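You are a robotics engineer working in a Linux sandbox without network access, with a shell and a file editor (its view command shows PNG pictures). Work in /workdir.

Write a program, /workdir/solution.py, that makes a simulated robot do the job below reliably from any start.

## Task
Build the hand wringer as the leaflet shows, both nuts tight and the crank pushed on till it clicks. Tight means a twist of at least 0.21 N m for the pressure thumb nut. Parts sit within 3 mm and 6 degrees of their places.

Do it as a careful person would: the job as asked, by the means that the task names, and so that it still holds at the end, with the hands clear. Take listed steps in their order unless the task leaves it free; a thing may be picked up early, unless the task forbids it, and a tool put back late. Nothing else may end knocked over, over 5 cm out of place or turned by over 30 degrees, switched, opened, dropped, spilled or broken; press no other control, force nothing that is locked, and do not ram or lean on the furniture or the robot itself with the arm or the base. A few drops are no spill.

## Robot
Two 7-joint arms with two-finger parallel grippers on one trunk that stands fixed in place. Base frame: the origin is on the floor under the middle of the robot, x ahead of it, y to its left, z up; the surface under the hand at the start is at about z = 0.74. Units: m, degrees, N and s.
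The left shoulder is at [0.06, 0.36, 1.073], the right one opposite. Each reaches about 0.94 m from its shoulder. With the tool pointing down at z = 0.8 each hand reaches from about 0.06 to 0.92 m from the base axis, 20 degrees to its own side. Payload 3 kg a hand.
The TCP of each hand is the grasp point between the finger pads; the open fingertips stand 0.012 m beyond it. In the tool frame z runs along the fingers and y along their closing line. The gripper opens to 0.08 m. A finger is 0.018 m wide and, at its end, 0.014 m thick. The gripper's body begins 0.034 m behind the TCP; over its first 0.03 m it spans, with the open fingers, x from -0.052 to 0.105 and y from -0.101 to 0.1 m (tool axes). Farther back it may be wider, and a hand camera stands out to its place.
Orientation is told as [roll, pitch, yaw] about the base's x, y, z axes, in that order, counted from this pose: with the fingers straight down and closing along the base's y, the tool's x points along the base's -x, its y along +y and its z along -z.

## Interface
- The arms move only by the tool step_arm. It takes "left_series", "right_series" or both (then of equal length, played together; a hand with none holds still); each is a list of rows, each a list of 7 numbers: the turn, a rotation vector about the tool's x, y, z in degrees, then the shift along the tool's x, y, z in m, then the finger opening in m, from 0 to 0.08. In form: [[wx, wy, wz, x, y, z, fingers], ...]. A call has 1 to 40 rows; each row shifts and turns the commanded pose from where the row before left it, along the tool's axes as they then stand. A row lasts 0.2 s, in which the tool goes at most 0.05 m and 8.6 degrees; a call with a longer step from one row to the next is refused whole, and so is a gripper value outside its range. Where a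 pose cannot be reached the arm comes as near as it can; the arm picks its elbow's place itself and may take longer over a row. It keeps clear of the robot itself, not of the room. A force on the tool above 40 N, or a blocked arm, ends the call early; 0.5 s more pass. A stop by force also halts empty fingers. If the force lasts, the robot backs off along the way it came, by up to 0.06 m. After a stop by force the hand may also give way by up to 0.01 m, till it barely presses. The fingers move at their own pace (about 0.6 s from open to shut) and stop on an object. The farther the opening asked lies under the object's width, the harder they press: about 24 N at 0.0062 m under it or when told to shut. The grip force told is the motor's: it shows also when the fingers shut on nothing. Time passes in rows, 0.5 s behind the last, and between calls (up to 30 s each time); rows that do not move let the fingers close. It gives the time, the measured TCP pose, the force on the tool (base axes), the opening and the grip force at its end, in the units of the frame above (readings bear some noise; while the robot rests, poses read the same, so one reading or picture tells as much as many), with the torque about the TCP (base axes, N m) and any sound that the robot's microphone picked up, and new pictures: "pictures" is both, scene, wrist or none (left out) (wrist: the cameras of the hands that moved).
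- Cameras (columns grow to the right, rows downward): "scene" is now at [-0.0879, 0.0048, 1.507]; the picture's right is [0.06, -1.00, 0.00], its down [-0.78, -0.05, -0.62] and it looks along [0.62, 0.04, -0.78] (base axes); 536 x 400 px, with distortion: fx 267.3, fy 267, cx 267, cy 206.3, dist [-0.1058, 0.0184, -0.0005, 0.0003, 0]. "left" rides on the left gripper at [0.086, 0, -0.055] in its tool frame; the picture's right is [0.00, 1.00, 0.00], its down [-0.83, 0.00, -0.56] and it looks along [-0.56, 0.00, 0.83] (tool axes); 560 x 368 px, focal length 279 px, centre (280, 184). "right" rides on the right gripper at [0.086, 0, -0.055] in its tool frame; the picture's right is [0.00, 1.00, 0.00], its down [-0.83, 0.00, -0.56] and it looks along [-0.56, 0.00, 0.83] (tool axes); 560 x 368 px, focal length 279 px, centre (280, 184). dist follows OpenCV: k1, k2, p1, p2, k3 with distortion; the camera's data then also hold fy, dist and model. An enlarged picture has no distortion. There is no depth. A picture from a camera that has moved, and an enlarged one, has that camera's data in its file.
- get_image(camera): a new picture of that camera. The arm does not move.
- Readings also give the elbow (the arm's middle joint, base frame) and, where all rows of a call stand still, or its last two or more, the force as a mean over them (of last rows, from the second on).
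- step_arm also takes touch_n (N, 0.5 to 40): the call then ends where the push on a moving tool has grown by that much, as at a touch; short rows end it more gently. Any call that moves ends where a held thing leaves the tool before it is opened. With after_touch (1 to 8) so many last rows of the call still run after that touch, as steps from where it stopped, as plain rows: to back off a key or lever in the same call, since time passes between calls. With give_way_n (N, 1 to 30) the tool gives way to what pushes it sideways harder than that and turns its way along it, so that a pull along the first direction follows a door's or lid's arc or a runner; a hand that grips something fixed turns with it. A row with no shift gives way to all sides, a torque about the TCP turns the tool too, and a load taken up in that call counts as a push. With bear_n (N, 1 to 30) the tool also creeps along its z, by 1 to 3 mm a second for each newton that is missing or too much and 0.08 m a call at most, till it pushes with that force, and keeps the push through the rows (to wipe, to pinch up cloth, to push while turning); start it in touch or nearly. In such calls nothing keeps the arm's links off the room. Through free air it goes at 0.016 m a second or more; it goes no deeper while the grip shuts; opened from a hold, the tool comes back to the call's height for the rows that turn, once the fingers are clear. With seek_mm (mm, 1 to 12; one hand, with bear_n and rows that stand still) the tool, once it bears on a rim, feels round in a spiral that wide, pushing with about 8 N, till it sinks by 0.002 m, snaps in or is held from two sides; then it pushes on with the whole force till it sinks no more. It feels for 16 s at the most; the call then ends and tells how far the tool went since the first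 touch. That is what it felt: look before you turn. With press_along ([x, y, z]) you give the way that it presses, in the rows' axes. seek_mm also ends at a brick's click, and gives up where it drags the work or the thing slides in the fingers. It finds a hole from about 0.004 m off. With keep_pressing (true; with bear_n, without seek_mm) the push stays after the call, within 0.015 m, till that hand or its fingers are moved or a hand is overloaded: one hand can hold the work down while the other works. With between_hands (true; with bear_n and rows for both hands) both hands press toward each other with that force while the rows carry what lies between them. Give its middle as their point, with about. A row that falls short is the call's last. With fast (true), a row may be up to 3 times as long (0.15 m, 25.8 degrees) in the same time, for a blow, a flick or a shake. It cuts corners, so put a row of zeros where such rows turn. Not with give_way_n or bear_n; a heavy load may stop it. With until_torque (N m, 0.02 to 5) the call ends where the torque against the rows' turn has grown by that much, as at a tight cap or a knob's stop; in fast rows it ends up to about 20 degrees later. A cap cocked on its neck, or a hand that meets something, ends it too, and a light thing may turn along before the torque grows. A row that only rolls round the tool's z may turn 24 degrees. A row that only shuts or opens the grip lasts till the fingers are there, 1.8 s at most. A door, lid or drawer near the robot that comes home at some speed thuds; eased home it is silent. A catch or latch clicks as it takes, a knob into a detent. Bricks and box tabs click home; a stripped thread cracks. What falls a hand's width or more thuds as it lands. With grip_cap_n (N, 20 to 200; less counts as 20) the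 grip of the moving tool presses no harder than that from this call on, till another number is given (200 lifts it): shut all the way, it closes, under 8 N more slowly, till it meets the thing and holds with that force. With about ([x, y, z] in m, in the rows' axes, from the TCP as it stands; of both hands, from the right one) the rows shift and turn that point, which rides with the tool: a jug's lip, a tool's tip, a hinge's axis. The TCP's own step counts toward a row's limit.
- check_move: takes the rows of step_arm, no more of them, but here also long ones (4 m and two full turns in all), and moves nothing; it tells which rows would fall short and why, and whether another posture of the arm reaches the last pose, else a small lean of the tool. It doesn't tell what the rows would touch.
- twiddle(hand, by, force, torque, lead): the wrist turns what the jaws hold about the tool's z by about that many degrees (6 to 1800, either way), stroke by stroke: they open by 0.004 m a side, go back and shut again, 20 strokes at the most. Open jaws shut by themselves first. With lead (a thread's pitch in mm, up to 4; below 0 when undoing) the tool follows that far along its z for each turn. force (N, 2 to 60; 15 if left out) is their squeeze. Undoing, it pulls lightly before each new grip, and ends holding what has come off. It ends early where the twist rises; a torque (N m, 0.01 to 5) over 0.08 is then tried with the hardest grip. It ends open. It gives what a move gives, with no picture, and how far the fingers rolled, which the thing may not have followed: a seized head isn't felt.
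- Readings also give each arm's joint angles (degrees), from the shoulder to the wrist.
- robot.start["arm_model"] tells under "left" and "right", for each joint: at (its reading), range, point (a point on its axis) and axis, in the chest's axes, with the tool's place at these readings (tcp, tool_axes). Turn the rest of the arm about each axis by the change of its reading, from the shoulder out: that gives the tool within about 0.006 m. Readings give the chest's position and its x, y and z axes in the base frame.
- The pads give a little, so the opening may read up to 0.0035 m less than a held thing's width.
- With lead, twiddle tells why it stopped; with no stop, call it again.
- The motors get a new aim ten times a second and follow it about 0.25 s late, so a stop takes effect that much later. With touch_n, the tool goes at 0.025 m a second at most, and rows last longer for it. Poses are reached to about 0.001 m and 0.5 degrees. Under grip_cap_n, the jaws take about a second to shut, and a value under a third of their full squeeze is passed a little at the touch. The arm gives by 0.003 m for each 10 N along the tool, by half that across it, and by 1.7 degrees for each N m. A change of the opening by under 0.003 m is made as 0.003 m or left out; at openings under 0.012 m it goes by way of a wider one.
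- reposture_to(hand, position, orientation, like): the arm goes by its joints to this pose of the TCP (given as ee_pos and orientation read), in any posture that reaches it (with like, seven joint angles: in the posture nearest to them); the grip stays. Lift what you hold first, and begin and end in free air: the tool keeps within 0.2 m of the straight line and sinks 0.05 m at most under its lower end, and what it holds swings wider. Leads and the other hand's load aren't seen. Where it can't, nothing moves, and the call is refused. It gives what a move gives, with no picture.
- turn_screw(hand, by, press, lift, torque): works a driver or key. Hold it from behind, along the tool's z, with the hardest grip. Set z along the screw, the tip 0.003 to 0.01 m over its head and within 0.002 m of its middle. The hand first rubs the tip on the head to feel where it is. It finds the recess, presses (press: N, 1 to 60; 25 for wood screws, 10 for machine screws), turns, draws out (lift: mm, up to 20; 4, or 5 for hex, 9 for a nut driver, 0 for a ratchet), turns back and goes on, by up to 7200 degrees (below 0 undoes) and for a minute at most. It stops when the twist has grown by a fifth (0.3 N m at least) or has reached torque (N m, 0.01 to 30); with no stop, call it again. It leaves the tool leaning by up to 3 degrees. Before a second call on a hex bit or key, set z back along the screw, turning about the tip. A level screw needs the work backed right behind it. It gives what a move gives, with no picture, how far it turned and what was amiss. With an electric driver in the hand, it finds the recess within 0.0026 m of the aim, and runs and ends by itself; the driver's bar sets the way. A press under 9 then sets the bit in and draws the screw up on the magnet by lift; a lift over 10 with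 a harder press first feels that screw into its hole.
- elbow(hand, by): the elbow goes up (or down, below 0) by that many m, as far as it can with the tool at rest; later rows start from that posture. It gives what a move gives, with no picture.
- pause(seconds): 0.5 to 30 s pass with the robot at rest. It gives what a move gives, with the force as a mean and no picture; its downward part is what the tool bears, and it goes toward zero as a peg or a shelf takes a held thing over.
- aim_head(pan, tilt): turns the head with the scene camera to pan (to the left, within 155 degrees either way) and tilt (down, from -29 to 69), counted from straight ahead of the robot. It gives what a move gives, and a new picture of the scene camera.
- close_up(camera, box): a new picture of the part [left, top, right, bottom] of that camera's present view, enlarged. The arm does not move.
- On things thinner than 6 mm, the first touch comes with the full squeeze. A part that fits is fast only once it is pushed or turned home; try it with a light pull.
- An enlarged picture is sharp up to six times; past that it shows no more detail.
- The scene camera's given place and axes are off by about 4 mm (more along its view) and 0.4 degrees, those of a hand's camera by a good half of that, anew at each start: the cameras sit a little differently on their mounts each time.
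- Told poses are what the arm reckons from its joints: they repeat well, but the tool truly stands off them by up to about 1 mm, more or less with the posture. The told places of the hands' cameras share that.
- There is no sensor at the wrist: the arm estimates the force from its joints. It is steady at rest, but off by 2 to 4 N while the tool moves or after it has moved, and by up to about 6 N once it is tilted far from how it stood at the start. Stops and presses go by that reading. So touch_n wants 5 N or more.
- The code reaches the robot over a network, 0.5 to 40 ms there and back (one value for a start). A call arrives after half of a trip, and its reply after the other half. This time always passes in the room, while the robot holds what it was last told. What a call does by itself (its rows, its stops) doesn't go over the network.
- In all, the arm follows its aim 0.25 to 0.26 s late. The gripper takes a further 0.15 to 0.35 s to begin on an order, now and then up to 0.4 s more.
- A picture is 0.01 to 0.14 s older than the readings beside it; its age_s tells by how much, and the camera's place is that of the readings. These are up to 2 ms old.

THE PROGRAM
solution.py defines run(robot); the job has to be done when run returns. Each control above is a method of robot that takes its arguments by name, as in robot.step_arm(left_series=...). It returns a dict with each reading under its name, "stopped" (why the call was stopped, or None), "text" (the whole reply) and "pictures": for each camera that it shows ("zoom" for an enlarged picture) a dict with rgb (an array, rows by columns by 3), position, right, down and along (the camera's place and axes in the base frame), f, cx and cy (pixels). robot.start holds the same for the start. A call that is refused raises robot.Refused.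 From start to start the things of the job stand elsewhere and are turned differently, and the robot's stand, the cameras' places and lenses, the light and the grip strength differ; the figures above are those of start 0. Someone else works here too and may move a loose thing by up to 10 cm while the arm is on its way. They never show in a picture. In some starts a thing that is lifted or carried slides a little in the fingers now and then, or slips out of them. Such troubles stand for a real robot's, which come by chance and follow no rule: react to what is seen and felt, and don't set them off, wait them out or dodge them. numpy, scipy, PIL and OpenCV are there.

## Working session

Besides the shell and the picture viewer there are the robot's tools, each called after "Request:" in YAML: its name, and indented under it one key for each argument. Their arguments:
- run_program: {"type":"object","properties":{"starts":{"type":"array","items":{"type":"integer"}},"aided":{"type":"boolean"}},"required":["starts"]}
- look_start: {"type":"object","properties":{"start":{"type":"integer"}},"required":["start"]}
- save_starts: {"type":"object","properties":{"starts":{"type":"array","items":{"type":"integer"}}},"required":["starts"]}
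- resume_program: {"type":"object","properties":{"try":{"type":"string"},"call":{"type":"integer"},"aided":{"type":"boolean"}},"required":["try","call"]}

Start 0 reads:
time: 0.0
left_ee_pos: [0.5066, 0.2524, 1.007]
left_orientation: [0.0, 0.0, 0.0]
left_wrist_force: [0.0, 0.0, 0.0]
left_torque: [0.0, 0.0, 0.0]
left_width: 0.0801
left_finger_force: 0.1
left_joint angles: [7.4, -10.3, 6.1, 140.4, 1.5, 49.8, 12.5]
left_elbow: [0.0827, 0.3481, 1.3989]
right_ee_pos: [0.552, -0.1315, 1.0728]
right_orientation: [0.0, 0.0, 0.0]
right_wrist_force: [0.0, 0.0, 0.0]
right_torque: [0.0, 0.0, 0.0]
right_width: 0.0801
right_finger_force: 0.1
right_joint angles: [17.1, -0.9, 7.8, 119.4, 0.1, 61.5, 24.8]
right_elbow: [0.1298, -0.3271, 1.3898]
chest position: [-0.0, 0.0, 1.0728]
chest axes: [[1.0, 0.0, 0.0], [0.0, 1.0, 0.0], [0.0, 0.0, 1.0]]
head pan, tilt: [3.6, 51.6]
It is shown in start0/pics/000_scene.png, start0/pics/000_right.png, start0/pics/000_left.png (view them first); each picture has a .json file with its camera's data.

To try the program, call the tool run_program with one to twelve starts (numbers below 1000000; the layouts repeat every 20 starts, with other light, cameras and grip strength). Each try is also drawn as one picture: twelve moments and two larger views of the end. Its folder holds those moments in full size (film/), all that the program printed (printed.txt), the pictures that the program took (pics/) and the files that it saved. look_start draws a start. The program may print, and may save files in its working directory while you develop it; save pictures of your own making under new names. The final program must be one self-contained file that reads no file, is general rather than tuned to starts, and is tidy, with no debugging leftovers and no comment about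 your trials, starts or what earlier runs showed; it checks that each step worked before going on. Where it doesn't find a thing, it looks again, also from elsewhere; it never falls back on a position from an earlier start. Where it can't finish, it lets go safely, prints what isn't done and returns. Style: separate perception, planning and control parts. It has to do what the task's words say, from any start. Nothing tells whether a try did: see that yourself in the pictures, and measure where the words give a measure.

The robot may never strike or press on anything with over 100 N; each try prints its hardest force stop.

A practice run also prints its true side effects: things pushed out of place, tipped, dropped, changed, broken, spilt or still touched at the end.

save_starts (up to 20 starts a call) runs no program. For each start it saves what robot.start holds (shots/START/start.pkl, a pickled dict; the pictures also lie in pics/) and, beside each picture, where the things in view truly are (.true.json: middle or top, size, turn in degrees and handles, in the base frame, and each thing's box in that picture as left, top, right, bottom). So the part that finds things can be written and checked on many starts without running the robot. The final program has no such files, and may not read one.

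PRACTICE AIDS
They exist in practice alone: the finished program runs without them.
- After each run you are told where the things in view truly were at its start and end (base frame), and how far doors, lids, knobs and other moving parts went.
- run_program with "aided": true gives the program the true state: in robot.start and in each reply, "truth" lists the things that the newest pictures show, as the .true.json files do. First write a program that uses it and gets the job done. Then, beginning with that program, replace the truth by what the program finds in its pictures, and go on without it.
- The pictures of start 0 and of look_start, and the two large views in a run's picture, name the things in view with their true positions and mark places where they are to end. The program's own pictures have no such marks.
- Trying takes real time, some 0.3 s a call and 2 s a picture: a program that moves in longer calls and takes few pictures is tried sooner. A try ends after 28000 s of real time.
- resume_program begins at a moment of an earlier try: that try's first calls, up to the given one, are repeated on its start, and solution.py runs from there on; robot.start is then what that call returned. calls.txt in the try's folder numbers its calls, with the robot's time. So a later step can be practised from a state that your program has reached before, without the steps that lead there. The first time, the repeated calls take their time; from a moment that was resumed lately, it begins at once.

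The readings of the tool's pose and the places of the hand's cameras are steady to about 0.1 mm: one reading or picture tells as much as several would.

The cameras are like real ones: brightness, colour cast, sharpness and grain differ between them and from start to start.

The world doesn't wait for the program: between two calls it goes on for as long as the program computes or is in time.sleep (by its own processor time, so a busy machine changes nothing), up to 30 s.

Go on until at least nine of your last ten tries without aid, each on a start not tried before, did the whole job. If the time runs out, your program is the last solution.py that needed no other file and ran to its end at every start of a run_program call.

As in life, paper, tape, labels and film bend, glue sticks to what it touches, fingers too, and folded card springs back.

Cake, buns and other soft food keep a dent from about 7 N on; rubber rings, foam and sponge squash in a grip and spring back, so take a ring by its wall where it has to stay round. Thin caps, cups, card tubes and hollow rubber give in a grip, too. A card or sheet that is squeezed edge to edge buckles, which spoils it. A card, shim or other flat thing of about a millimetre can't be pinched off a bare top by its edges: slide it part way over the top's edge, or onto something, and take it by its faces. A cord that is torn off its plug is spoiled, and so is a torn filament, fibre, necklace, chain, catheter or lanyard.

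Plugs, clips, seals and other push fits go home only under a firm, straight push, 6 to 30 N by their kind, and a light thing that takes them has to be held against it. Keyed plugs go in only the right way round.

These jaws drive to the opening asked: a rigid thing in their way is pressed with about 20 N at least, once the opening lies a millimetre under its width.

```bash
cd /workdir; ls -laR . | head -50; cat start0/pics/*.json | head -150; nproc; free -g; python3 --version
```

```text
.:
total 16
drwxr-xr-x  4 agent agent 4096 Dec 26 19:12 .
drwxr-xr-x 22 root  root  4096 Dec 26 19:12 ..
drwxr-xr-x  2 agent agent 4096 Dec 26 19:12 pics
drwxr-xr-x  3 agent agent 4096 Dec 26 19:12 start0

./pics:
total 8
drwxr-xr-x 2 agent agent 4096 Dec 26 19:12 .
drwxr-xr-x 4 agent agent 4096 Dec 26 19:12 ..

./start0:
total 12
drwxr-xr-x 3 agent agent 4096 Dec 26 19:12 .
drwxr-xr-x 4 agent agent 4096 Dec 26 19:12 ..
drwxr-xr-x 2 agent agent 4096 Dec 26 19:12 pics

./start0/pics:
total 944
drwxr-xr-x 2 agent agent   4096 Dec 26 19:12 .
drwxr-xr-x 3 agent agent   4096 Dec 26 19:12 ..
-rw-r--r-- 1 agent agent    194 Jan  1  1970 000_left.json
-rw-r--r-- 1 agent agent 288085 Jan  1  1970 000_left.png
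-rw-r--r-- 1 agent agent    195 Jan  1  1970 000_right.json
-rw-r--r-- 1 agent agent 320912 Jan  1  1970 000_right.png
-rw-r--r-- 1 agent agent    275 Jan  1  1970 000_scene.json
-rw-r--r-- 1 agent agent 329677 Jan  1  1970 000_scene.png
{"position": [0.4218, 0.2536, 1.0618], "right": [0.0005, 1.0, -0.0], "down": [0.8273, -0.0004, 0.5618], "along": [0.5618, -0.0003, -0.8273], "f": 279.1, "cx": 280.0, "cy": 184.0, "age_s": 0.029}{"position": [0.4675, -0.1312, 1.1279], "right": [0.0006, 1.0, 0.001], "down": [0.8269, -0.0011, 0.5623], "along": [0.5623, 0.0004, -0.8269], "f": 279.1, "cx": 280.0, "cy": 184.0, "age_s": 0.025}{"position": [-0.0879, 0.0048, 1.507], "right": [0.0634, -0.998, 0.0], "down": [-0.7822, -0.0497, -0.621], "along": [0.6198, 0.0394, -0.7838], "f": 267.3, "cx": 267.0, "cy": 206.3, "fy": 267.0, "dist": [-0.1058, 0.0184, -0.0005, 0.0003, 0], "model": "radial", "age_s": 0.027}2
               total        used        free      shared  buff/cache   available
Mem:               3           0           3           0           0           3
Swap:              0           0           0
Python 3.13.15
```

View /workdir/start0/pics/000_scene.png

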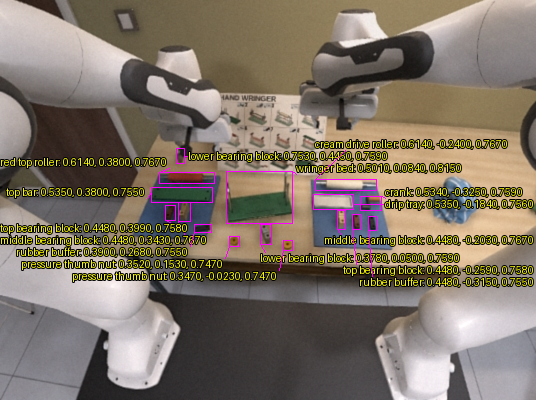

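View /workdir/start0/pics/000_right.png

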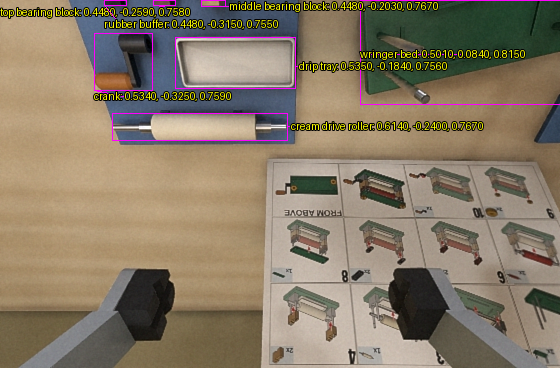

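View /workdir/start0/pics/000_left.png

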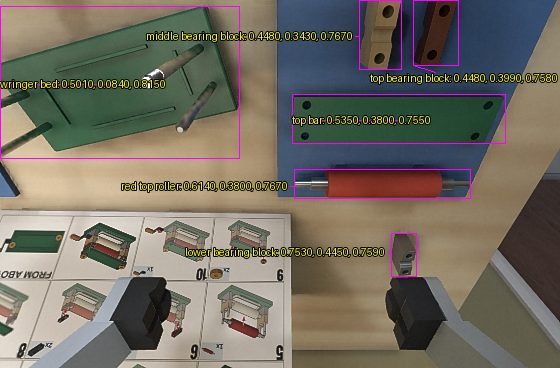

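```bash
cd /workdir; cat > solution.py <<'EOF'
import pickle, numpy as np
from PIL import Image
def run(robot):
    print({k:v for k,v in robot.start.items() if k!='pictures'})
    print([m for m in dir(robot) if not m.startswith('_')])
    r=robot.close_up(camera='right', box=[260,150,560,368])
    r=robot.close_up(camera='scene', box=[200,85,340,180])
    r=robot.close_up(camera='scene', box=[130,140,270,260])
    r=robot.close_up(camera='scene', box=[270,140,410,260])
    r=robot.close_up(camera='scene', box=[200,160,320,260])
    print(r['text'])
EOF
```

```text
(no output)
```

Request:
run_program:
  starts: [0]
  aided: true

```text
start 0: the program ran to its end; ended at 0 s after 5 calls; force stops 0; side effects: none; picture: runs/001_start0/film.png
truly, at the start (base frame, m): wringer bed middle [0.501, 0.084, 0.815], turned -77.0 degrees; lower bearing block middle [0.753, 0.445, 0.759], turned -84.0 degrees; middle bearing block middle [0.448, 0.343, 0.767], turned -90.0 degrees; top bearing block middle [0.448, 0.399, 0.758], turned -90.0 degrees; rubber buffer middle [0.39, 0.268, 0.755], turned -165.0 degrees; lower bearing block middle [0.378, 0.05, 0.759], turned 113.0 degrees; middle bearing block middle [0.448, -0.203, 0.767], turned -90.0 degrees; top bearing block middle [0.448, -0.259, 0.758], turned -90.0 degrees; rubber buffer middle [0.448, -0.315, 0.755], turned -90.0 degrees; drip tray middle [0.535, -0.184, 0.756], turned -90.0 degrees; cream drive roller middle [0.614, -0.24, 0.767], turned 0.0 degrees; red top roller middle [0.614, 0.38, 0.767], turned 0.0 degrees; top bar middle [0.535, 0.38, 0.755], turned -90.0 degrees; pressure thumb nut middle [0.352, 0.153, 0.747], turned 81.0 degrees; pressure thumb nut middle [0.347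, -0.023, 0.747], turned 77.0 degrees; crank middle [0.534, -0.325, 0.759], turned 67.0 degrees
truly, at the end (base frame, m): wringer bed middle [0.501, 0.084, 0.815], turned -77.0 degrees; lower bearing block middle [0.753, 0.445, 0.759], turned -84.0 degrees; middle bearing block middle [0.448, 0.343, 0.767], turned -90.0 degrees; top bearing block middle [0.448, 0.399, 0.758], turned -90.0 degrees; rubber buffer middle [0.39, 0.268, 0.755], turned -165.0 degrees; lower bearing block middle [0.378, 0.05, 0.759], turned 113.0 degrees; middle bearing block middle [0.448, -0.203, 0.767], turned -90.0 degrees; top bearing block middle [0.448, -0.259, 0.758], turned -90.0 degrees; rubber buffer middle [0.448, -0.315, 0.755], turned -90.0 degrees; drip tray middle [0.535, -0.184, 0.756], turned -90.0 degrees; cream drive roller middle [0.614, -0.24, 0.767], turned 0.0 degrees; red top roller middle [0.614, 0.38, 0.767], turned 0.0 degrees; top bar middle [0.535, 0.38, 0.755], turned -90.0 degrees; pressure thumb nut middle [0.352, 0.153, 0.747], turned 81.0 degrees; pressure thumb nut middle [0.347, -0.023, 0.747], turned 77.0 degrees; crank middle [0.534, -0.325, 0.759], turned 67.0 degrees
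ize': [0.14, 0.056, 0.015], 'yaw': -90.0, 'tilt': 0, 'foot_top_z': [0.749, 0.764]}, {'name': 'cream drive roller', 'centre': [0.614, -0.24, 0.767], 'size': [0.036, 0.036, 0.235], 'yaw': 0.0, 'tilt': 90, 'foot_top_z': [0.748, 0.786]}, {'name': 'red top roller', 'centre': [0.614, 0.38, 0.767], 'size': [0.036, 0.036, 0.218], 'yaw': 0.0, 'tilt': 90, 'foot_top_z': [0.748, 0.786]}, {'name': 'top bar', 'centre': [0.535, 0.38, 0.755], 'size': [0.224, 0.054, 0.012], 'yaw': -90.0, 'tilt': 0, 'foot_top_z': [0.749, 0.761]}, {'name': 'pressure thumb nut', 'centre': [0.352, 0.153, 0.747], 'size': [0.03, 0.03, 0.014], 'yaw': 81.0, 'tilt': 0, 'foot_top_z': [0.74, 0.754]}, {'name': 'pressure thumb nut', 'centre': [0.347, -0.023, 0.747], 'size': [0.03, 0.03, 0.014], 'yaw': 77.0, 'tilt': 0, 'foot_top_z': [0.74, 0.754]}, {'name': 'crank', 'centre': [0.534, -0.325, 0.759], 'size': [0.021, 0.064, 0.076], 'yaw': 67.0, 'tilt': 90, 'foot_top_z': [0.749, 0.77]}], 'arm_model': {'left': {'at': [7.38, -10.32, 6.12, 140.44, 1.46, 49.83, 12.47], 'range': [[-164.0, 164.0], [-99.0, 99.0], [-164.0, 164.0], [6.0, 174.0], [-164.0, 164.0], [-33.0, 179.0], [-209.0, 119.0]], 'point': [[0.06, 0.36, 0.0], [0.06, 0.36, 0.0], [0.0039, 0.3673, 0.3109], [0.0828, 0.3482, 0.3256], [0.4208, 0.2713, 0.1409], [0.4208, 0.2713, 0.1409], [0.5067, 0.2522, 0.0339]], 'axis': [[0.0, 0.0, -1.0], [0.1285, 0.9917, 0.0], [0.1776, -0.023, -0.9838], [0.2317, 0.9726, 0.0191], [-0.7461, 0.1651, 0.6451], [0.2157, 0.9765, -0.0004], [0.0002, 0.0004, 1.0]], 'slides': [False, False, False, False, False, False, False], 'tcp': [0.5067, 0.2522, -0.0661], 'tool_axes': [[-1.0, -0.0002, 0.0002], [-0.0002, 1.0, -0.0004], [-0.0002, -0.0004, -1.0]]}, 'right': {'at': [17.1, -0.91, 7.77, 119.38, 0.15, 61.5, 24.8], 'range': [[-164.0, 164.0], [-99.0, 99.0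], [-164.0, 164.0], [6.0, 174.0], [-164.0, 164.0], [-33.0, 179.0], [-209.0, 119.0]], 'point': [[0.06, -0.36, 0.0], [0.06, -0.36, 0.0], [0.0552, -0.3615, 0.316], [0.13, -0.3268, 0.3173], [0.4721, -0.1685, 0.2067], [0.4721, -0.1685, 0.2067], [0.552, -0.1316, 0.0997]], 'axis': [[0.0, 0.0, 1.0], [-0.294, 0.9558, 0.0], [-0.0152, -0.0047, 0.9999], [-0.4206, 0.9073, -0.0021], [0.7979, 0.3687, -0.4768], [-0.4195, 0.9078, 0.0001], [0.0004, 0.0003, -1.0]], 'slides': [False, False, False, False, False, False, False], 'tcp': [0.552, -0.1315, -0.0003], 'tool_axes': [[-1.0, 0.0, -0.0004], [0.0, 1.0, 0.0003], [0.0004, 0.0003, -1.0]]}}}
['Refused', 'start']
3.91 times; it has an f, cx and cy of its own
```

Request:
save_starts:
  starts: [0,1,2,3,4,5,6,7,8,9,10,11,12,13,14,15,16,17,18,19]

```text
shots/0: start.pkl, pics/000_scene.true.json, pics/000_right.true.json, pics/000_left.true.json
shots/1: start.pkl, pics/000_scene.true.json, pics/000_right.true.json, pics/000_left.true.json
shots/2: start.pkl, pics/000_scene.true.json, pics/000_right.true.json, pics/000_left.true.json
shots/3: start.pkl, pics/000_scene.true.json, pics/000_right.true.json, pics/000_left.true.json
shots/4: start.pkl, pics/000_scene.true.json, pics/000_right.true.json, pics/000_left.true.json
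shots/5: start.pkl, pics/000_scene.true.json, pics/000_right.true.json, pics/000_left.true.json
shots/6: start.pkl, pics/000_scene.true.json, pics/000_right.true.json, pics/000_left.true.json
shots/7: start.pkl, pics/000_scene.true.json, pics/000_right.true.json, pics/000_left.true.json
shots/8: start.pkl, pics/000_scene.true.json, pics/000_right.true.json, pics/000_left.true.json
shots/9: start.pkl, pics/000_scene.true.json, pics/000_right.true.json, pics/000_left.true.json
shots/10: start.pkl, pics/000_scene.true.json, pics/000_right.true.json, pics/000_left.true.json
shots/11: start.pkl, pics/000_scene.true.json, pics/000_right.true.json, pics/000_left.true.json
shots/12: start.pkl, pics/000_scene.true.json, pics/000_right.true.json, pics/000_left.true.json
shots/13: start.pkl, pics/000_scene.true.json, pics/000_right.true.json, pics/000_left.true.json
shots/14: start.pkl, pics/000_scene.true.json, pics/000_right.true.json, pics/000_left.true.json
shots/15: start.pkl, pics/000_scene.true.json, pics/000_right.true.json, pics/000_left.true.json
shots/16: start.pkl, pics/000_scene.true.json, pics/000_right.true.json, pics/000_left.true.json
shots/17: start.pkl, pics/000_scene.true.json, pics/000_right.true.json, pics/000_left.true.json
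shots/18: start.pkl, pics/000_scene.true.json, pics/000_right.true.json, pics/000_left.true.json
shots/19: start.pkl, pics/000_scene.true.json, pics/000_right.true.json, pics/000_left.true.json
```

```bash
cd /workdir; ls -R runs | head -50; cat runs/001_start0/calls.txt; head -c 5000 runs/001_start0/printed.txt; echo; cat shots/0/pics/000_scene.true.json
```

```text
runs:
001_start0

runs/001_start0:
calls.txt
film
film.png
pics
printed.txt
solution.py

runs/001_start0/film:
00_0s.png
01_0s.png
02_0s.png
03_0s.png
04_0s.png
05_0s.png
06_0s.png
07_0s.png
08_0s.png
09_0s.png
10_0s.png
11_0s.png

runs/001_start0/pics:
000_left.json
000_left.png
000_right.json
000_right.png
000_scene.json
000_scene.png
001_zoom.json
001_zoom.png
002_zoom.json
002_zoom.png
003_zoom.json
003_zoom.png
004_zoom.json
004_zoom.png
005_zoom.json
005_zoom.png
1 0.0 s close_up
2 0.1 s close_up
3 0.1 s close_up
4 0.1 s close_up
5 0.1 s close_up
{'stopped': None, 'text': 'time: 0.0\nleft_ee_pos: [0.5066, 0.2524, 1.007]\nleft_orientation: [0.0, 0.0, 0.0]\nleft_wrist_force: [0.0, 0.0, 0.0]\nleft_torque: [0.0, 0.0, 0.0]\nleft_width: 0.0801\nleft_finger_force: 0.1\nleft_joint angles: [7.4, -10.3, 6.1, 140.4, 1.5, 49.8, 12.5]\nleft_elbow: [0.0827, 0.3481, 1.3989]\nright_ee_pos: [0.552, -0.1315, 1.0728]\nright_orientation: [0.0, 0.0, 0.0]\nright_wrist_force: [0.0, 0.0, 0.0]\nright_torque: [0.0, 0.0, 0.0]\nright_width: 0.0801\nright_finger_force: 0.1\nright_joint angles: [17.1, -0.9, 7.8, 119.4, 0.1, 61.5, 24.8]\nright_elbow: [0.1298, -0.3271, 1.3898]\nchest position: [-0.0, 0.0, 1.0728]\nchest axes: [[1.0, 0.0, 0.0], [0.0, 1.0, 0.0], [0.0, 0.0, 1.0]]\nhead pan, tilt: [3.6, 51.6]', 'time': 0.0, 'left_ee_pos': [0.5066, 0.2524, 1.007], 'left_orientation': [0.0, 0.0, 0.0], 'left_wrist_force': [0.0, 0.0, 0.0],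 'left_torque': [0.0, 0.0, 0.0], 'left_width': 0.0801, 'left_finger_force': 0.1, 'left_joint angles': [7.4, -10.3, 6.1, 140.4, 1.5, 49.8, 12.5], 'left_elbow': [0.0827, 0.3481, 1.3989], 'right_ee_pos': [0.552, -0.1315, 1.0728], 'right_orientation': [0.0, 0.0, 0.0], 'right_wrist_force': [0.0, 0.0, 0.0], 'right_torque': [0.0, 0.0, 0.0], 'right_width': 0.0801, 'right_finger_force': 0.1, 'right_joint angles': [17.1, -0.9, 7.8, 119.4, 0.1, 61.5, 24.8], 'right_elbow': [0.1298, -0.3271, 1.3898], 'chest position': [-0.0, 0.0, 1.0728], 'chest axes': [[1.0, 0.0, 0.0], [0.0, 1.0, 0.0], [0.0, 0.0, 1.0]], 'head pan, tilt': [3.6, 51.6], 'truth': [{'name': 'wringer bed', 'centre': [0.501, 0.084, 0.815], 'size': [0.23, 0.1, 0.149], 'yaw': -77.0, 'tilt': 0, 'foot_top_z': [0.74, 0.889]}, {'name': 'lower bearing block', 'centre': [0.753, 0.445, 0.759], 'size': [0.018, 0.054, 0.038], 'yaw': -84.0, 'tilt': 0, 'foot_top_z': [0.74, 0.778]}, {'name': 'middle bearing block', 'centre': [0.448, 0.343, 0.767], 'size': [0.018, 0.054, 0.036], 'yaw': -90.0, 'tilt': 0, 'foot_top_z': [0.749, 0.785]}, {'name': 'top bearing block', 'centre': [0.448, 0.399, 0.758], 'size': [0.018, 0.054, 0.018], 'yaw': -90.0, 'tilt': 0, 'foot_top_z': [0.749, 0.767]}, {'name': 'rubber buffer', 'centre': [0.39, 0.268, 0.755], 'size': [0.018, 0.054, 0.012], 'yaw': -165.0, 'tilt': 0, 'foot_top_z': [0.749, 0.761]}, {'name': 'lower bearing block', 'centre': [0.378, 0.05, 0.759], 'size': [0.018, 0.054, 0.038], 'yaw': 113.0, 'tilt': 0, 'foot_top_z': [0.74, 0.778]}, {'name': 'middle bearing block', 'centre': [0.448, -0.203, 0.767], 'size': [0.018, 0.054, 0.036], 'yaw': -90.0, 'tilt': 0, 'foot_top_z': [0.749, 0.785]}, {'name': 'top bearing block', 'centre': [0.448, -0.259, 0.758], 'size': [0.018, 0.054, 0.018], 'yaw': -90.0, 'tilt':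 0, 'foot_top_z': [0.749, 0.767]}, {'name': 'rubber buffer', 'centre': [0.448, -0.315, 0.755], 'size': [0.018, 0.054, 0.012], 'yaw': -90.0, 'tilt': 0, 'foot_top_z': [0.749, 0.761]}, {'name': 'drip tray', 'centre': [0.535, -0.184, 0.756], 'size': [0.14, 0.056, 0.015], 'yaw': -90.0, 'tilt': 0, 'foot_top_z': [0.749, 0.764]}, {'name': 'cream drive roller', 'centre': [0.614, -0.24, 0.767], 'size': [0.036, 0.036, 0.235], 'yaw': 0.0, 'tilt': 90, 'foot_top_z': [0.748, 0.786]}, {'name': 'red top roller', 'centre': [0.614, 0.38, 0.767], 'size': [0.036, 0.036, 0.218], 'yaw': 0.0, 'tilt': 90, 'foot_top_z': [0.748, 0.786]}, {'name': 'top bar', 'centre': [0.535, 0.38, 0.755], 'size': [0.224, 0.054, 0.012], 'yaw': -90.0, 'tilt': 0, 'foot_top_z': [0.749, 0.761]}, {'name': 'pressure thumb nut', 'centre': [0.352, 0.153, 0.747], 'size': [0.03, 0.03, 0.014], 'yaw': 81.0, 'tilt': 0, 'foot_top_z': [0.74, 0.754]}, {'name': 'pressure thumb nut', 'centre': [0.347, -0.023, 0.747], 'size': [0.03, 0.03, 0.014], 'yaw': 77.0, 'tilt': 0, 'foot_top_z': [0.74, 0.754]}, {'name': 'crank', 'centre': [0.534, -0.325, 0.759], 'size': [0.021, 0.064, 0.076], 'yaw': 67.0, 'tilt': 90, 'foot_top_z': [0.749, 0.77]}], 'arm_model': {'left': {'at': [7.38, -10.32, 6.12, 140.44, 1.46, 49.83, 12.47], 'range': [[-164.0, 164.0], [-99.0, 99.0], [-164.0, 164.0], [6.0, 174.0], [-164.0, 164.0], [-33.0, 179.0], [-209.0, 119.0]], 'point': [[0.06, 0.36, 0.0], [0.06, 0.36, 0.0], [0.0039, 0.3673, 0.3109], [0.0828, 0.3482, 0.3256], [0.4208, 0.2713, 0.1409], [0.4208, 0.2713, 0.1409], [0.5067, 0.2522, 0.0339]], 'axis': [[0.0, 0.0, -1.0], [0.1285, 0.9917, 0.0], [0.1776, -0.023, -0.9838], [0.2317, 0.9726, 0.0191], [-0.7461, 0.1651, 0.6451], [0.2157, 0.9765, -0.0004], [0.0002, 0.0004, 1.0]], 'slides': [False, False, False, False, False,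 False, False], 'tcp': [0.5067, 0.2522, -0.0661], 'tool_axes': [[-1.0, -0.0002, 0.0002], [-0.0002, 1.0, -0.0004], [-0.0002, -0.0004, -1.0]]}, 'right': {'at': [17.1, -0.91, 7.77, 119.38, 0.15, 61.5, 24.8], 'range': [[-164.0, 164.0], [-99.0, 99.0], [-164.0, 164.0], [6.0, 174.0], [-164.0, 164.0], [-33.0, 179.0], [-209.0, 119.0]], 'point': [[0.06, -0.36, 0.0], [0.06, -0.36, 0.0], [0.0552, -0.3615, 0.316], [0.13, -0.3268, 0.3173], [0.4721, -0.1685, 0.2067], [0.4721, -0.1685, 0.2067], [0.552, -0.1316, 0.0997]], 'axis': [[0.0, 0.0,
{"time_s": 0.0, "things": [{"name": "wringer bed", "centre": [0.501, 0.084, 0.815], "size": [0.23, 0.1, 0.149], "yaw": -77.0, "tilt": 0, "foot_top_z": [0.74, 0.889], "box": [226, 171, 292, 223]}, {"name": "lower bearing block", "centre": [0.753, 0.445, 0.759], "size": [0.018, 0.054, 0.038], "yaw": -84.0, "tilt": 0, "foot_top_z": [0.74, 0.778], "box": [176, 148, 184, 163]}, {"name": "middle bearing block", "centre": [0.448, 0.343, 0.767], "size": [0.018, 0.054, 0.036], "yaw": -90.0, "tilt": 0, "foot_top_z": [0.749, 0.785], "box": [178, 202, 190, 221]}, {"name": "top bearing block", "centre": [0.448, 0.399, 0.758], "size": [0.018, 0.054, 0.018], "yaw": -90.0, "tilt": 0, "foot_top_z": [0.749, 0.767], "box": [165, 205, 175, 220]}, {"name": "rubber buffer", "centre": [0.39, 0.268, 0.755], "size": [0.018, 0.054, 0.012], "yaw": -165.0, "tilt": 0, "foot_top_z": [0.749, 0.761], "box": [194, 224, 211, 232]}, {"name": "lower bearing block", "centre": [0.378, 0.05, 0.759], "size": [0.018, 0.054, 0.038], "yaw": 113.0, "tilt": 0, "foot_top_z": [0.74, 0.778], "box": [260, 224, 271, 244]}, {"name": "middle bearing block", "centre": [0.448, -0.203, 0.767], "size": [0.018, 0.054, 0.036], "yaw": -90.0, "tilt": 0, "foot_top_z": [0.749, 0.785], "box": [337, 210, 345, 229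]}, {"name": "top bearing block", "centre": [0.448, -0.259, 0.758], "size": [0.018, 0.054, 0.018], "yaw": -90.0, "tilt": 0, "foot_top_z": [0.749, 0.767], "box": [352, 214, 360, 229]}, {"name": "rubber buffer", "centre": [0.448, -0.315, 0.755], "size": [0.018, 0.054, 0.012], "yaw": -90.0, "tilt": 0, "foot_top_z": [0.749, 0.761], "box": [368, 216, 376, 230]}, {"name": "drip tray", "centre": [0.535, -0.184, 0.756], "size": [0.14, 0.056, 0.015], "yaw": -90.0, "tilt": 0, "foot_top_z": [0.749, 0.764], "box": [313, 194, 353, 209]}, {"name": "cream drive roller", "centre": [0.614, -0.24, 0.767], "size": [0.036, 0.036, 0.235], "yaw": 0.0, "tilt": 90, "foot_top_z": [0.748, 0.786], "box": [315, 179, 376, 190]}, {"name": "red top roller", "centre": [0.614, 0.38, 0.767], "size": [0.036, 0.036, 0.218], "yaw": 0.0, "tilt": 90, "foot_top_z": [0.748, 0.786], "box": [159, 172, 214, 183]}, {"name": "top bar", "centre": [0.535, 0.38, 0.755], "size": [0.224, 0.054, 0.012], "yaw": -90.0, "tilt": 0, "foot_top_z": [0.749, 0.761], "box": [151, 187, 212, 202]}, {"name": "pressure thumb nut", "centre": [0.352, 0.153, 0.747], "size": [0.03, 0.03, 0.014], "yaw": 81.0, "tilt": 0, "foot_top_z": [0.74, 0.754], "box": [229, 236, 239, 246]}, {"name": "pressure thumb nut", "centre": [0.347, -0.023, 0.747], "size": [0.03, 0.03, 0.014], "yaw": 77.0, "tilt": 0, "foot_top_z": [0.74, 0.754], "box": [283, 240, 292, 250]}, {"name": "crank", "centre": [0.534, -0.325, 0.759], "size": [0.021, 0.064, 0.076], "yaw": 67.0, "tilt": 90, "foot_top_z": [0.749, 0.77], "box": [360, 196, 381, 210]}]}
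```

View /workdir/runs/001_start0/pics/001_zoom.png

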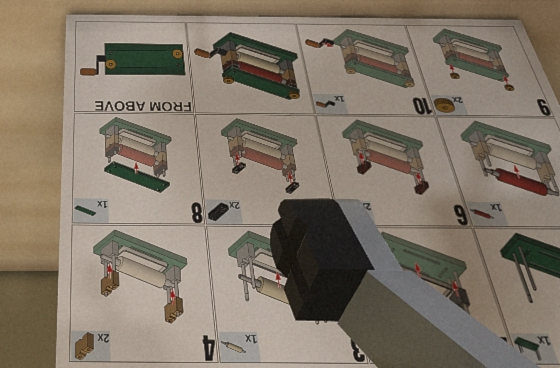

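View /workdir/runs/001_start0/pics/002_zoom.png

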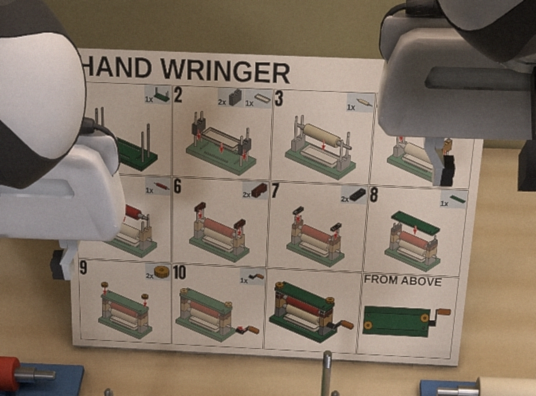

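View /workdir/runs/001_start0/film.png

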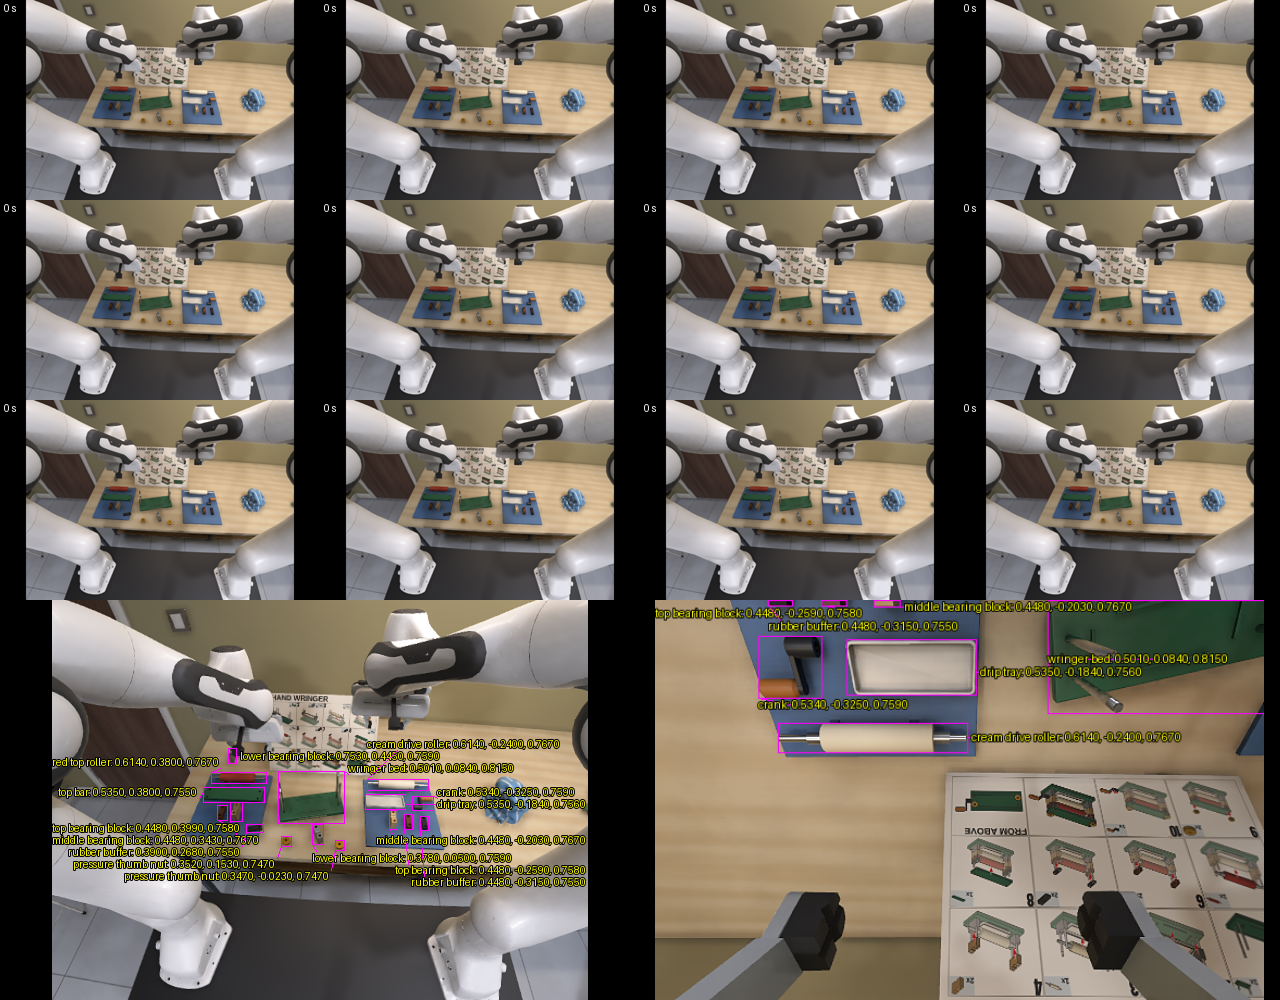

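View /workdir/runs/001_start0/pics/005_zoom.png

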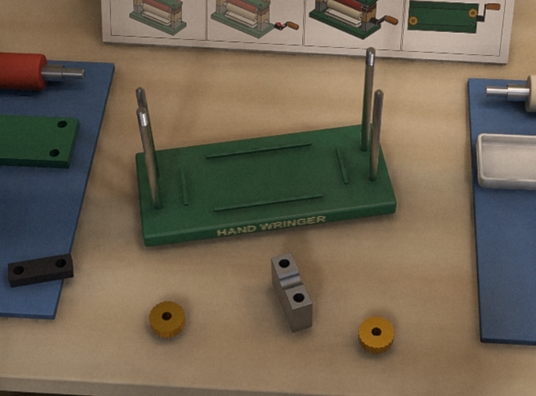

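```bash
cd /workdir; cat > /tmp/lay.py <<'EOF'
import json,glob,pickle
for s in range(20):
    th={}
    d=json.load(open(f'shots/{s}/pics/000_scene.true.json'))['things']
    st=pickle.load(open(f'shots/{s}/start.pkl','rb'))
    print('== start',s,len(d),st['left_ee_pos'],st['right_ee_pos'],st['head pan, tilt'],st['chest position'], st['pictures']['scene']['position'])
    for t in d:
        print('   ',t['name'][:16].ljust(16),t['centre'],t['yaw'],t['tilt'], t['size'] if s<3 else '')
EOF
python3 /tmp/lay.py | head -130
python3 - <<'EOF'
from PIL import Image
for k in range(2):
    W=Image.new('RGB',(536*3,400*4))
    for i in range(10):
        s=k*10+i
        W.paste(Image.open(f'/workdir/shots/{s}/pics/000_scene.png'),((i%3)*536,(i//3)*400))
    W.save(f'/tmp/m{k}.png')
EOF
```

```text
== start 0 16 [0.5066, 0.2524, 1.007] [0.552, -0.1315, 1.0728] [3.6, 51.6] [-0.0, 0.0, 1.0728] [-0.0879  0.0048  1.507 ]
    wringer bed      [0.501, 0.084, 0.815] -77.0 0 [0.23, 0.1, 0.149]
    lower bearing bl [0.753, 0.445, 0.759] -84.0 0 [0.018, 0.054, 0.038]
    middle bearing b [0.448, 0.343, 0.767] -90.0 0 [0.018, 0.054, 0.036]
    top bearing bloc [0.448, 0.399, 0.758] -90.0 0 [0.018, 0.054, 0.018]
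    rubber buffer    [0.39, 0.268, 0.755] -165.0 0 [0.018, 0.054, 0.012]
    lower bearing bl [0.378, 0.05, 0.759] 113.0 0 [0.018, 0.054, 0.038]
    middle bearing b [0.448, -0.203, 0.767] -90.0 0 [0.018, 0.054, 0.036]
    top bearing bloc [0.448, -0.259, 0.758] -90.0 0 [0.018, 0.054, 0.018]
    rubber buffer    [0.448, -0.315, 0.755] -90.0 0 [0.018, 0.054, 0.012]
    drip tray        [0.535, -0.184, 0.756] -90.0 0 [0.14, 0.056, 0.015]
    cream drive roll [0.614, -0.24, 0.767] 0.0 90 [0.036, 0.036, 0.235]
    red top roller   [0.614, 0.38, 0.767] 0.0 90 [0.036, 0.036, 0.218]
    top bar          [0.535, 0.38, 0.755] -90.0 0 [0.224, 0.054, 0.012]
    pressure thumb n [0.352, 0.153, 0.747] 81.0 0 [0.03, 0.03, 0.014]
    pressure thumb n [0.347, -0.023, 0.747] 77.0 0 [0.03, 0.03, 0.014]
    crank            [0.534, -0.325, 0.759] 67.0 90 [0.021, 0.064, 0.076]
== start 1 16 [0.411, 0.3447, 1.0039] [0.5434, -0.0938, 1.072] [8.9, 45.8] [-0.0001, 0.0001, 1.0729] [-0.0834  0.0126  1.5151]
    wringer bed      [0.644, 0.194, 0.815] -106.0 0 [0.23, 0.1, 0.149]
    lower bearing bl [0.468, 0.109, 0.759] 179.0 0 [0.018, 0.054, 0.038]
    middle bearing b [0.549, 0.465, 0.767] -90.0 0 [0.018, 0.054, 0.036]
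    top bearing bloc [0.549, 0.521, 0.758] -90.0 0 [0.018, 0.054, 0.018]
    rubber buffer    [0.442, 0.525, 0.752] 35.0 17 [0.018, 0.054, 0.012]
    lower bearing bl [0.493, 0.301, 0.759] 6.0 0 [0.018, 0.054, 0.038]
    middle bearing b [0.553, -0.101, 0.767] -90.0 0 [0.018, 0.054, 0.036]
    top bearing bloc [0.554, -0.157, 0.758] -90.0 0 [0.018, 0.054, 0.018]
    rubber buffer    [0.577, -0.24, 0.755] 162.0 0 [0.018, 0.054, 0.012]
    drip tray        [0.64, -0.081, 0.756] -90.0 0 [0.14, 0.056, 0.015]
    cream drive roll [0.72, -0.137, 0.767] 0.0 90 [0.036, 0.036, 0.235]
    red top roller   [0.716, 0.5, 0.767] 0.0 90 [0.036, 0.036, 0.218]
    top bar          [0.636, 0.501, 0.755] -90.0 0 [0.224, 0.054, 0.012]
    pressure thumb n [0.431, 0.419, 0.747] -9.0 0 [0.03, 0.03, 0.014]
    pressure thumb n [0.548, 0.032, 0.747] -32.0 0 [0.03, 0.03, 0.014]
    crank            [0.64, -0.222, 0.759] 67.0 90 [0.021, 0.064, 0.076]
== start 2 16 [0.509, 0.2187, 0.992] [0.6243, -0.2664, 1.012] [-1.4, 43.9] [0.0002, -0.0001, 1.0729] [-0.0809 -0.002   1.5177]
    wringer bed      [0.69, 0.041, 0.815] -6.0 0 [0.23, 0.1, 0.149]
    lower bearing bl [0.526, 0.276, 0.759] -23.0 0 [0.018, 0.054, 0.038]
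    middle bearing b [0.648, 0.293, 0.767] -90.0 0 [0.018, 0.054, 0.036]
    top bearing bloc [0.669, 0.38, 0.758] 44.0 0 [0.018, 0.054, 0.018]
    rubber buffer    [0.596, 0.422, 0.755] -144.0 0 [0.018, 0.054, 0.012]
    lower bearing bl [0.821, -0.101, 0.759] 61.0 0 [0.018, 0.054, 0.038]
    middle bearing b [0.648, -0.253, 0.767] -90.0 0 [0.018, 0.054, 0.036]
    top bearing bloc [0.673, -0.316, 0.758] 12.0 0 [0.018, 0.054, 0.018]
    rubber buffer    [0.648, -0.365, 0.755] -90.0 0 [0.018, 0.054, 0.012]
    drip tray        [0.735, -0.234, 0.756] -90.0 0 [0.14, 0.056, 0.015]
    cream drive roll [0.815, -0.29, 0.767] 0.0 90 [0.036, 0.036, 0.235]
    red top roller   [0.814, 0.33, 0.767] 0.0 90 [0.036, 0.036, 0.218]
    top bar          [0.735, 0.33, 0.755] -90.0 0 [0.224, 0.054, 0.012]
    pressure thumb n [0.54, 0.351, 0.749] -117.0 17 [0.03, 0.03, 0.014]
    pressure thumb n [0.624, -0.469, 0.747] 10.0 0 [0.03, 0.03, 0.014]
    crank            [0.735, -0.375, 0.759] 67.0 90 [0.021, 0.064, 0.076]
== start 3 16 [0.5719, 0.3646, 1.0751] [0.5614, -0.1328, 1.0202] [14.4, 53.6] [-0.0002, 0.0001, 1.0729] [-0.0921  0.0185  1.5043]
    wringer bed      [0.547, 0.094, 0.815] 100.0 0 
    lower bearing bl [0.36, 0.519, 0.768] -76.0 0 
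    middle bearing b [0.442, 0.374, 0.767] -12.0 0 
    top bearing bloc [0.448, 0.449, 0.758] -90.0 0 
    rubber buffer    [0.338, 0.228, 0.746] 137.0 0 
    lower bearing bl [0.389, -0.308, 0.768] -143.0 0 
    middle bearing b [0.452, -0.161, 0.767] -87.0 0 
    top bearing bloc [0.455, -0.216, 0.758] -87.0 0 
    rubber buffer    [0.457, -0.272, 0.755] -87.0 0 
    drip tray        [0.538, -0.138, 0.756] -87.0 0 
    cream drive roll [0.62, -0.19, 0.767] 3.0 90 
    red top roller   [0.614, 0.43, 0.767] 0.0 90 
    top bar          [0.535, 0.43, 0.755] -90.0 0 
    pressure thumb n [0.489, 0.277, 0.747] 25.0 0 
    pressure thumb n [0.335, 0.1, 0.747] -20.0 0 
    crank            [0.544, -0.278, 0.759] 69.0 90 
== start 4 16 [0.5854, 0.238, 1.0377] [0.5942, -0.1825, 1.0304] [3.2, 50.2] [0.0001, 0.0001, 1.0731] [-0.0865  0.0043  1.509 ]
    wringer bed      [0.566, 0.051, 0.815] 137.0 0 
    lower bearing bl [0.447, 0.5, 0.768] -130.0 0 
    middle bearing b [0.474, 0.335, 0.767] -58.0 0 
    top bearing bloc [0.461, 0.412, 0.758] -18.0 0 
    rubber buffer    [0.394, 0.118, 0.746] -81.0 0 
    lower bearing bl [0.428, -0.378, 0.766] 138.0 19 
    middle bearing b [0.446, -0.203, 0.767] -90.0 0 
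    top bearing bloc [0.446, -0.259, 0.758] -90.0 0 
    rubber buffer    [0.447, -0.315, 0.755] -90.0 0 
    drip tray        [0.533, -0.184, 0.756] -90.0 0 
    cream drive roll [0.613, -0.24, 0.767] 0.0 90 
    red top roller   [0.622, 0.389, 0.767] 5.0 90 
    top bar          [0.543, 0.381, 0.755] -85.0 0 
    pressure thumb n [0.376, 0.046, 0.747] 156.0 0 
    pressure thumb n [0.345, -0.005, 0.747] 93.0 0 
    crank            [0.533, -0.325, 0.759] 67.0 90 
== start 5 16 [0.5012, 0.3177, 1.0589] [0.406, -0.0596, 1.0649] [6.9, 44.9] [0.0001, 0.0001, 1.0731] [-0.0824  0.0098  1.5163]
    wringer bed      [0.655, 0.16, 0.815] -167.0 0 
    lower bearing bl [0.485, 0.333, 0.768] 90.0 0 
    middle bearing b [0.568, 0.414, 0.767] -87.0 0 
    top bearing bloc [0.566, 0.47, 0.758] -87.0 0 
    rubber buffer    [0.568, 0.365, 0.755] -175.0 0 
    lower bearing bl [0.555, -0.025, 0.749] 73.0 90 
    middle bearing b [0.551, -0.155, 0.767] -88.0 0 
    top bearing bloc [0.553, -0.211, 0.758] -88.0 0 
    rubber buffer    [0.556, -0.267, 0.755] -88.0 0 
    drip tray        [0.637, -0.132, 0.756] -88.0 0 
    cream drive roll [0.719, -0.185, 0.767] 2.0 90 
    red top roller   [0.733, 0.458, 0.767] 3.0 90 
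    top bar          [0.654, 0.455, 0.755] -87.0 0 
    pressure thumb n [0.467, 0.176, 0.747] 120.0 0 
    pressure thumb n [0.494, 0.072, 0.747] -47.0 0 
    crank            [0.643, -0.273, 0.759] 69.0 90 
== start 6 16 [0.6064, 0.2255, 1.0324] [0.6224, -0.2951, 1.0738] [2.1, 45.3] [-0.0001, 0.0, 1.0732] [-0.0821  0.0029  1.5158]
    wringer bed      [0.675, 0.045, 0.815] 179.0 0 
    lower bearing bl [0.619, 0.478, 0.764] -30.0 12 
    middle bearing b [0.598, 0.293, 0.767] -90.0 0 
    top bearing bloc [0.618, 0.343, 0.758] -123.0 0 
    rubber buffer    [0.504, 0.076, 0.746] 43.0 0 
    lower bearing bl [0.491, -0.355, 0.766] -51.0 17 
    middle bearing b [0.598, -0.253, 0.767] -90.0 0 
    top bearing bloc [0.598, -0.309, 0.758] -90.0 0 
    rubber buffer    [0.598, -0.365, 0.755] -90.0 0 
    drip tray        [0.685, -0.234, 0.756] -90.0 0 
    cream drive roll [0.765, -0.29, 0.767] 0.0 90 
    red top roller   [0.764, 0.33, 0.767] 0.0 90 
    top bar          [0.685, 0.33, 0.755] -90.0 0 
    pressure thumb n [0.524, 0.363, 0.756] -47.0 0 
    pressure thumb n [0.527, -0.184, 0.756] -86.0 0 
    crank            [0.685, -0.375, 0.759] 67.0 90 
== start 7 16 [0.519, 0.2366, 1.0329] [0.5293, -0.3017, 1.0389] [-0.1, 53.0] [0.0, -0.0001, 1.0728] [-8.9000e-02 -2.0000e-04  1.5053e+00]
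    wringer bed      [0.493, 0.019, 0.815] 101.0 0 
    lower bearing bl [0.34, 0.46, 0.749] -163.0 90 
    middle bearing b [0.457, 0.329, 0.767] -94.0 0 
    top bearing bloc [0.479, 0.384, 0.758] -129.0 0 
    rubber buffer    [0.382, 0.313, 0.755] 17.0 0 
    lower bearing bl [0.389, -0.212, 0.768] -94.0 0 
    middle bearing b [0.448, -0.253, 0.767] -90.0 0 
    top bearing bloc [0.438, -0.33, 0.758] 95.0 0 
    rubber buffer    [0.448, -0.365, 0.755] -90.0 0 
    drip tray        [0.535, -0.234, 0.756] -90.0 0 Exception ignored on flushing sys.stdout:
BrokenPipeError: [Errno 32] Broken pipe
```

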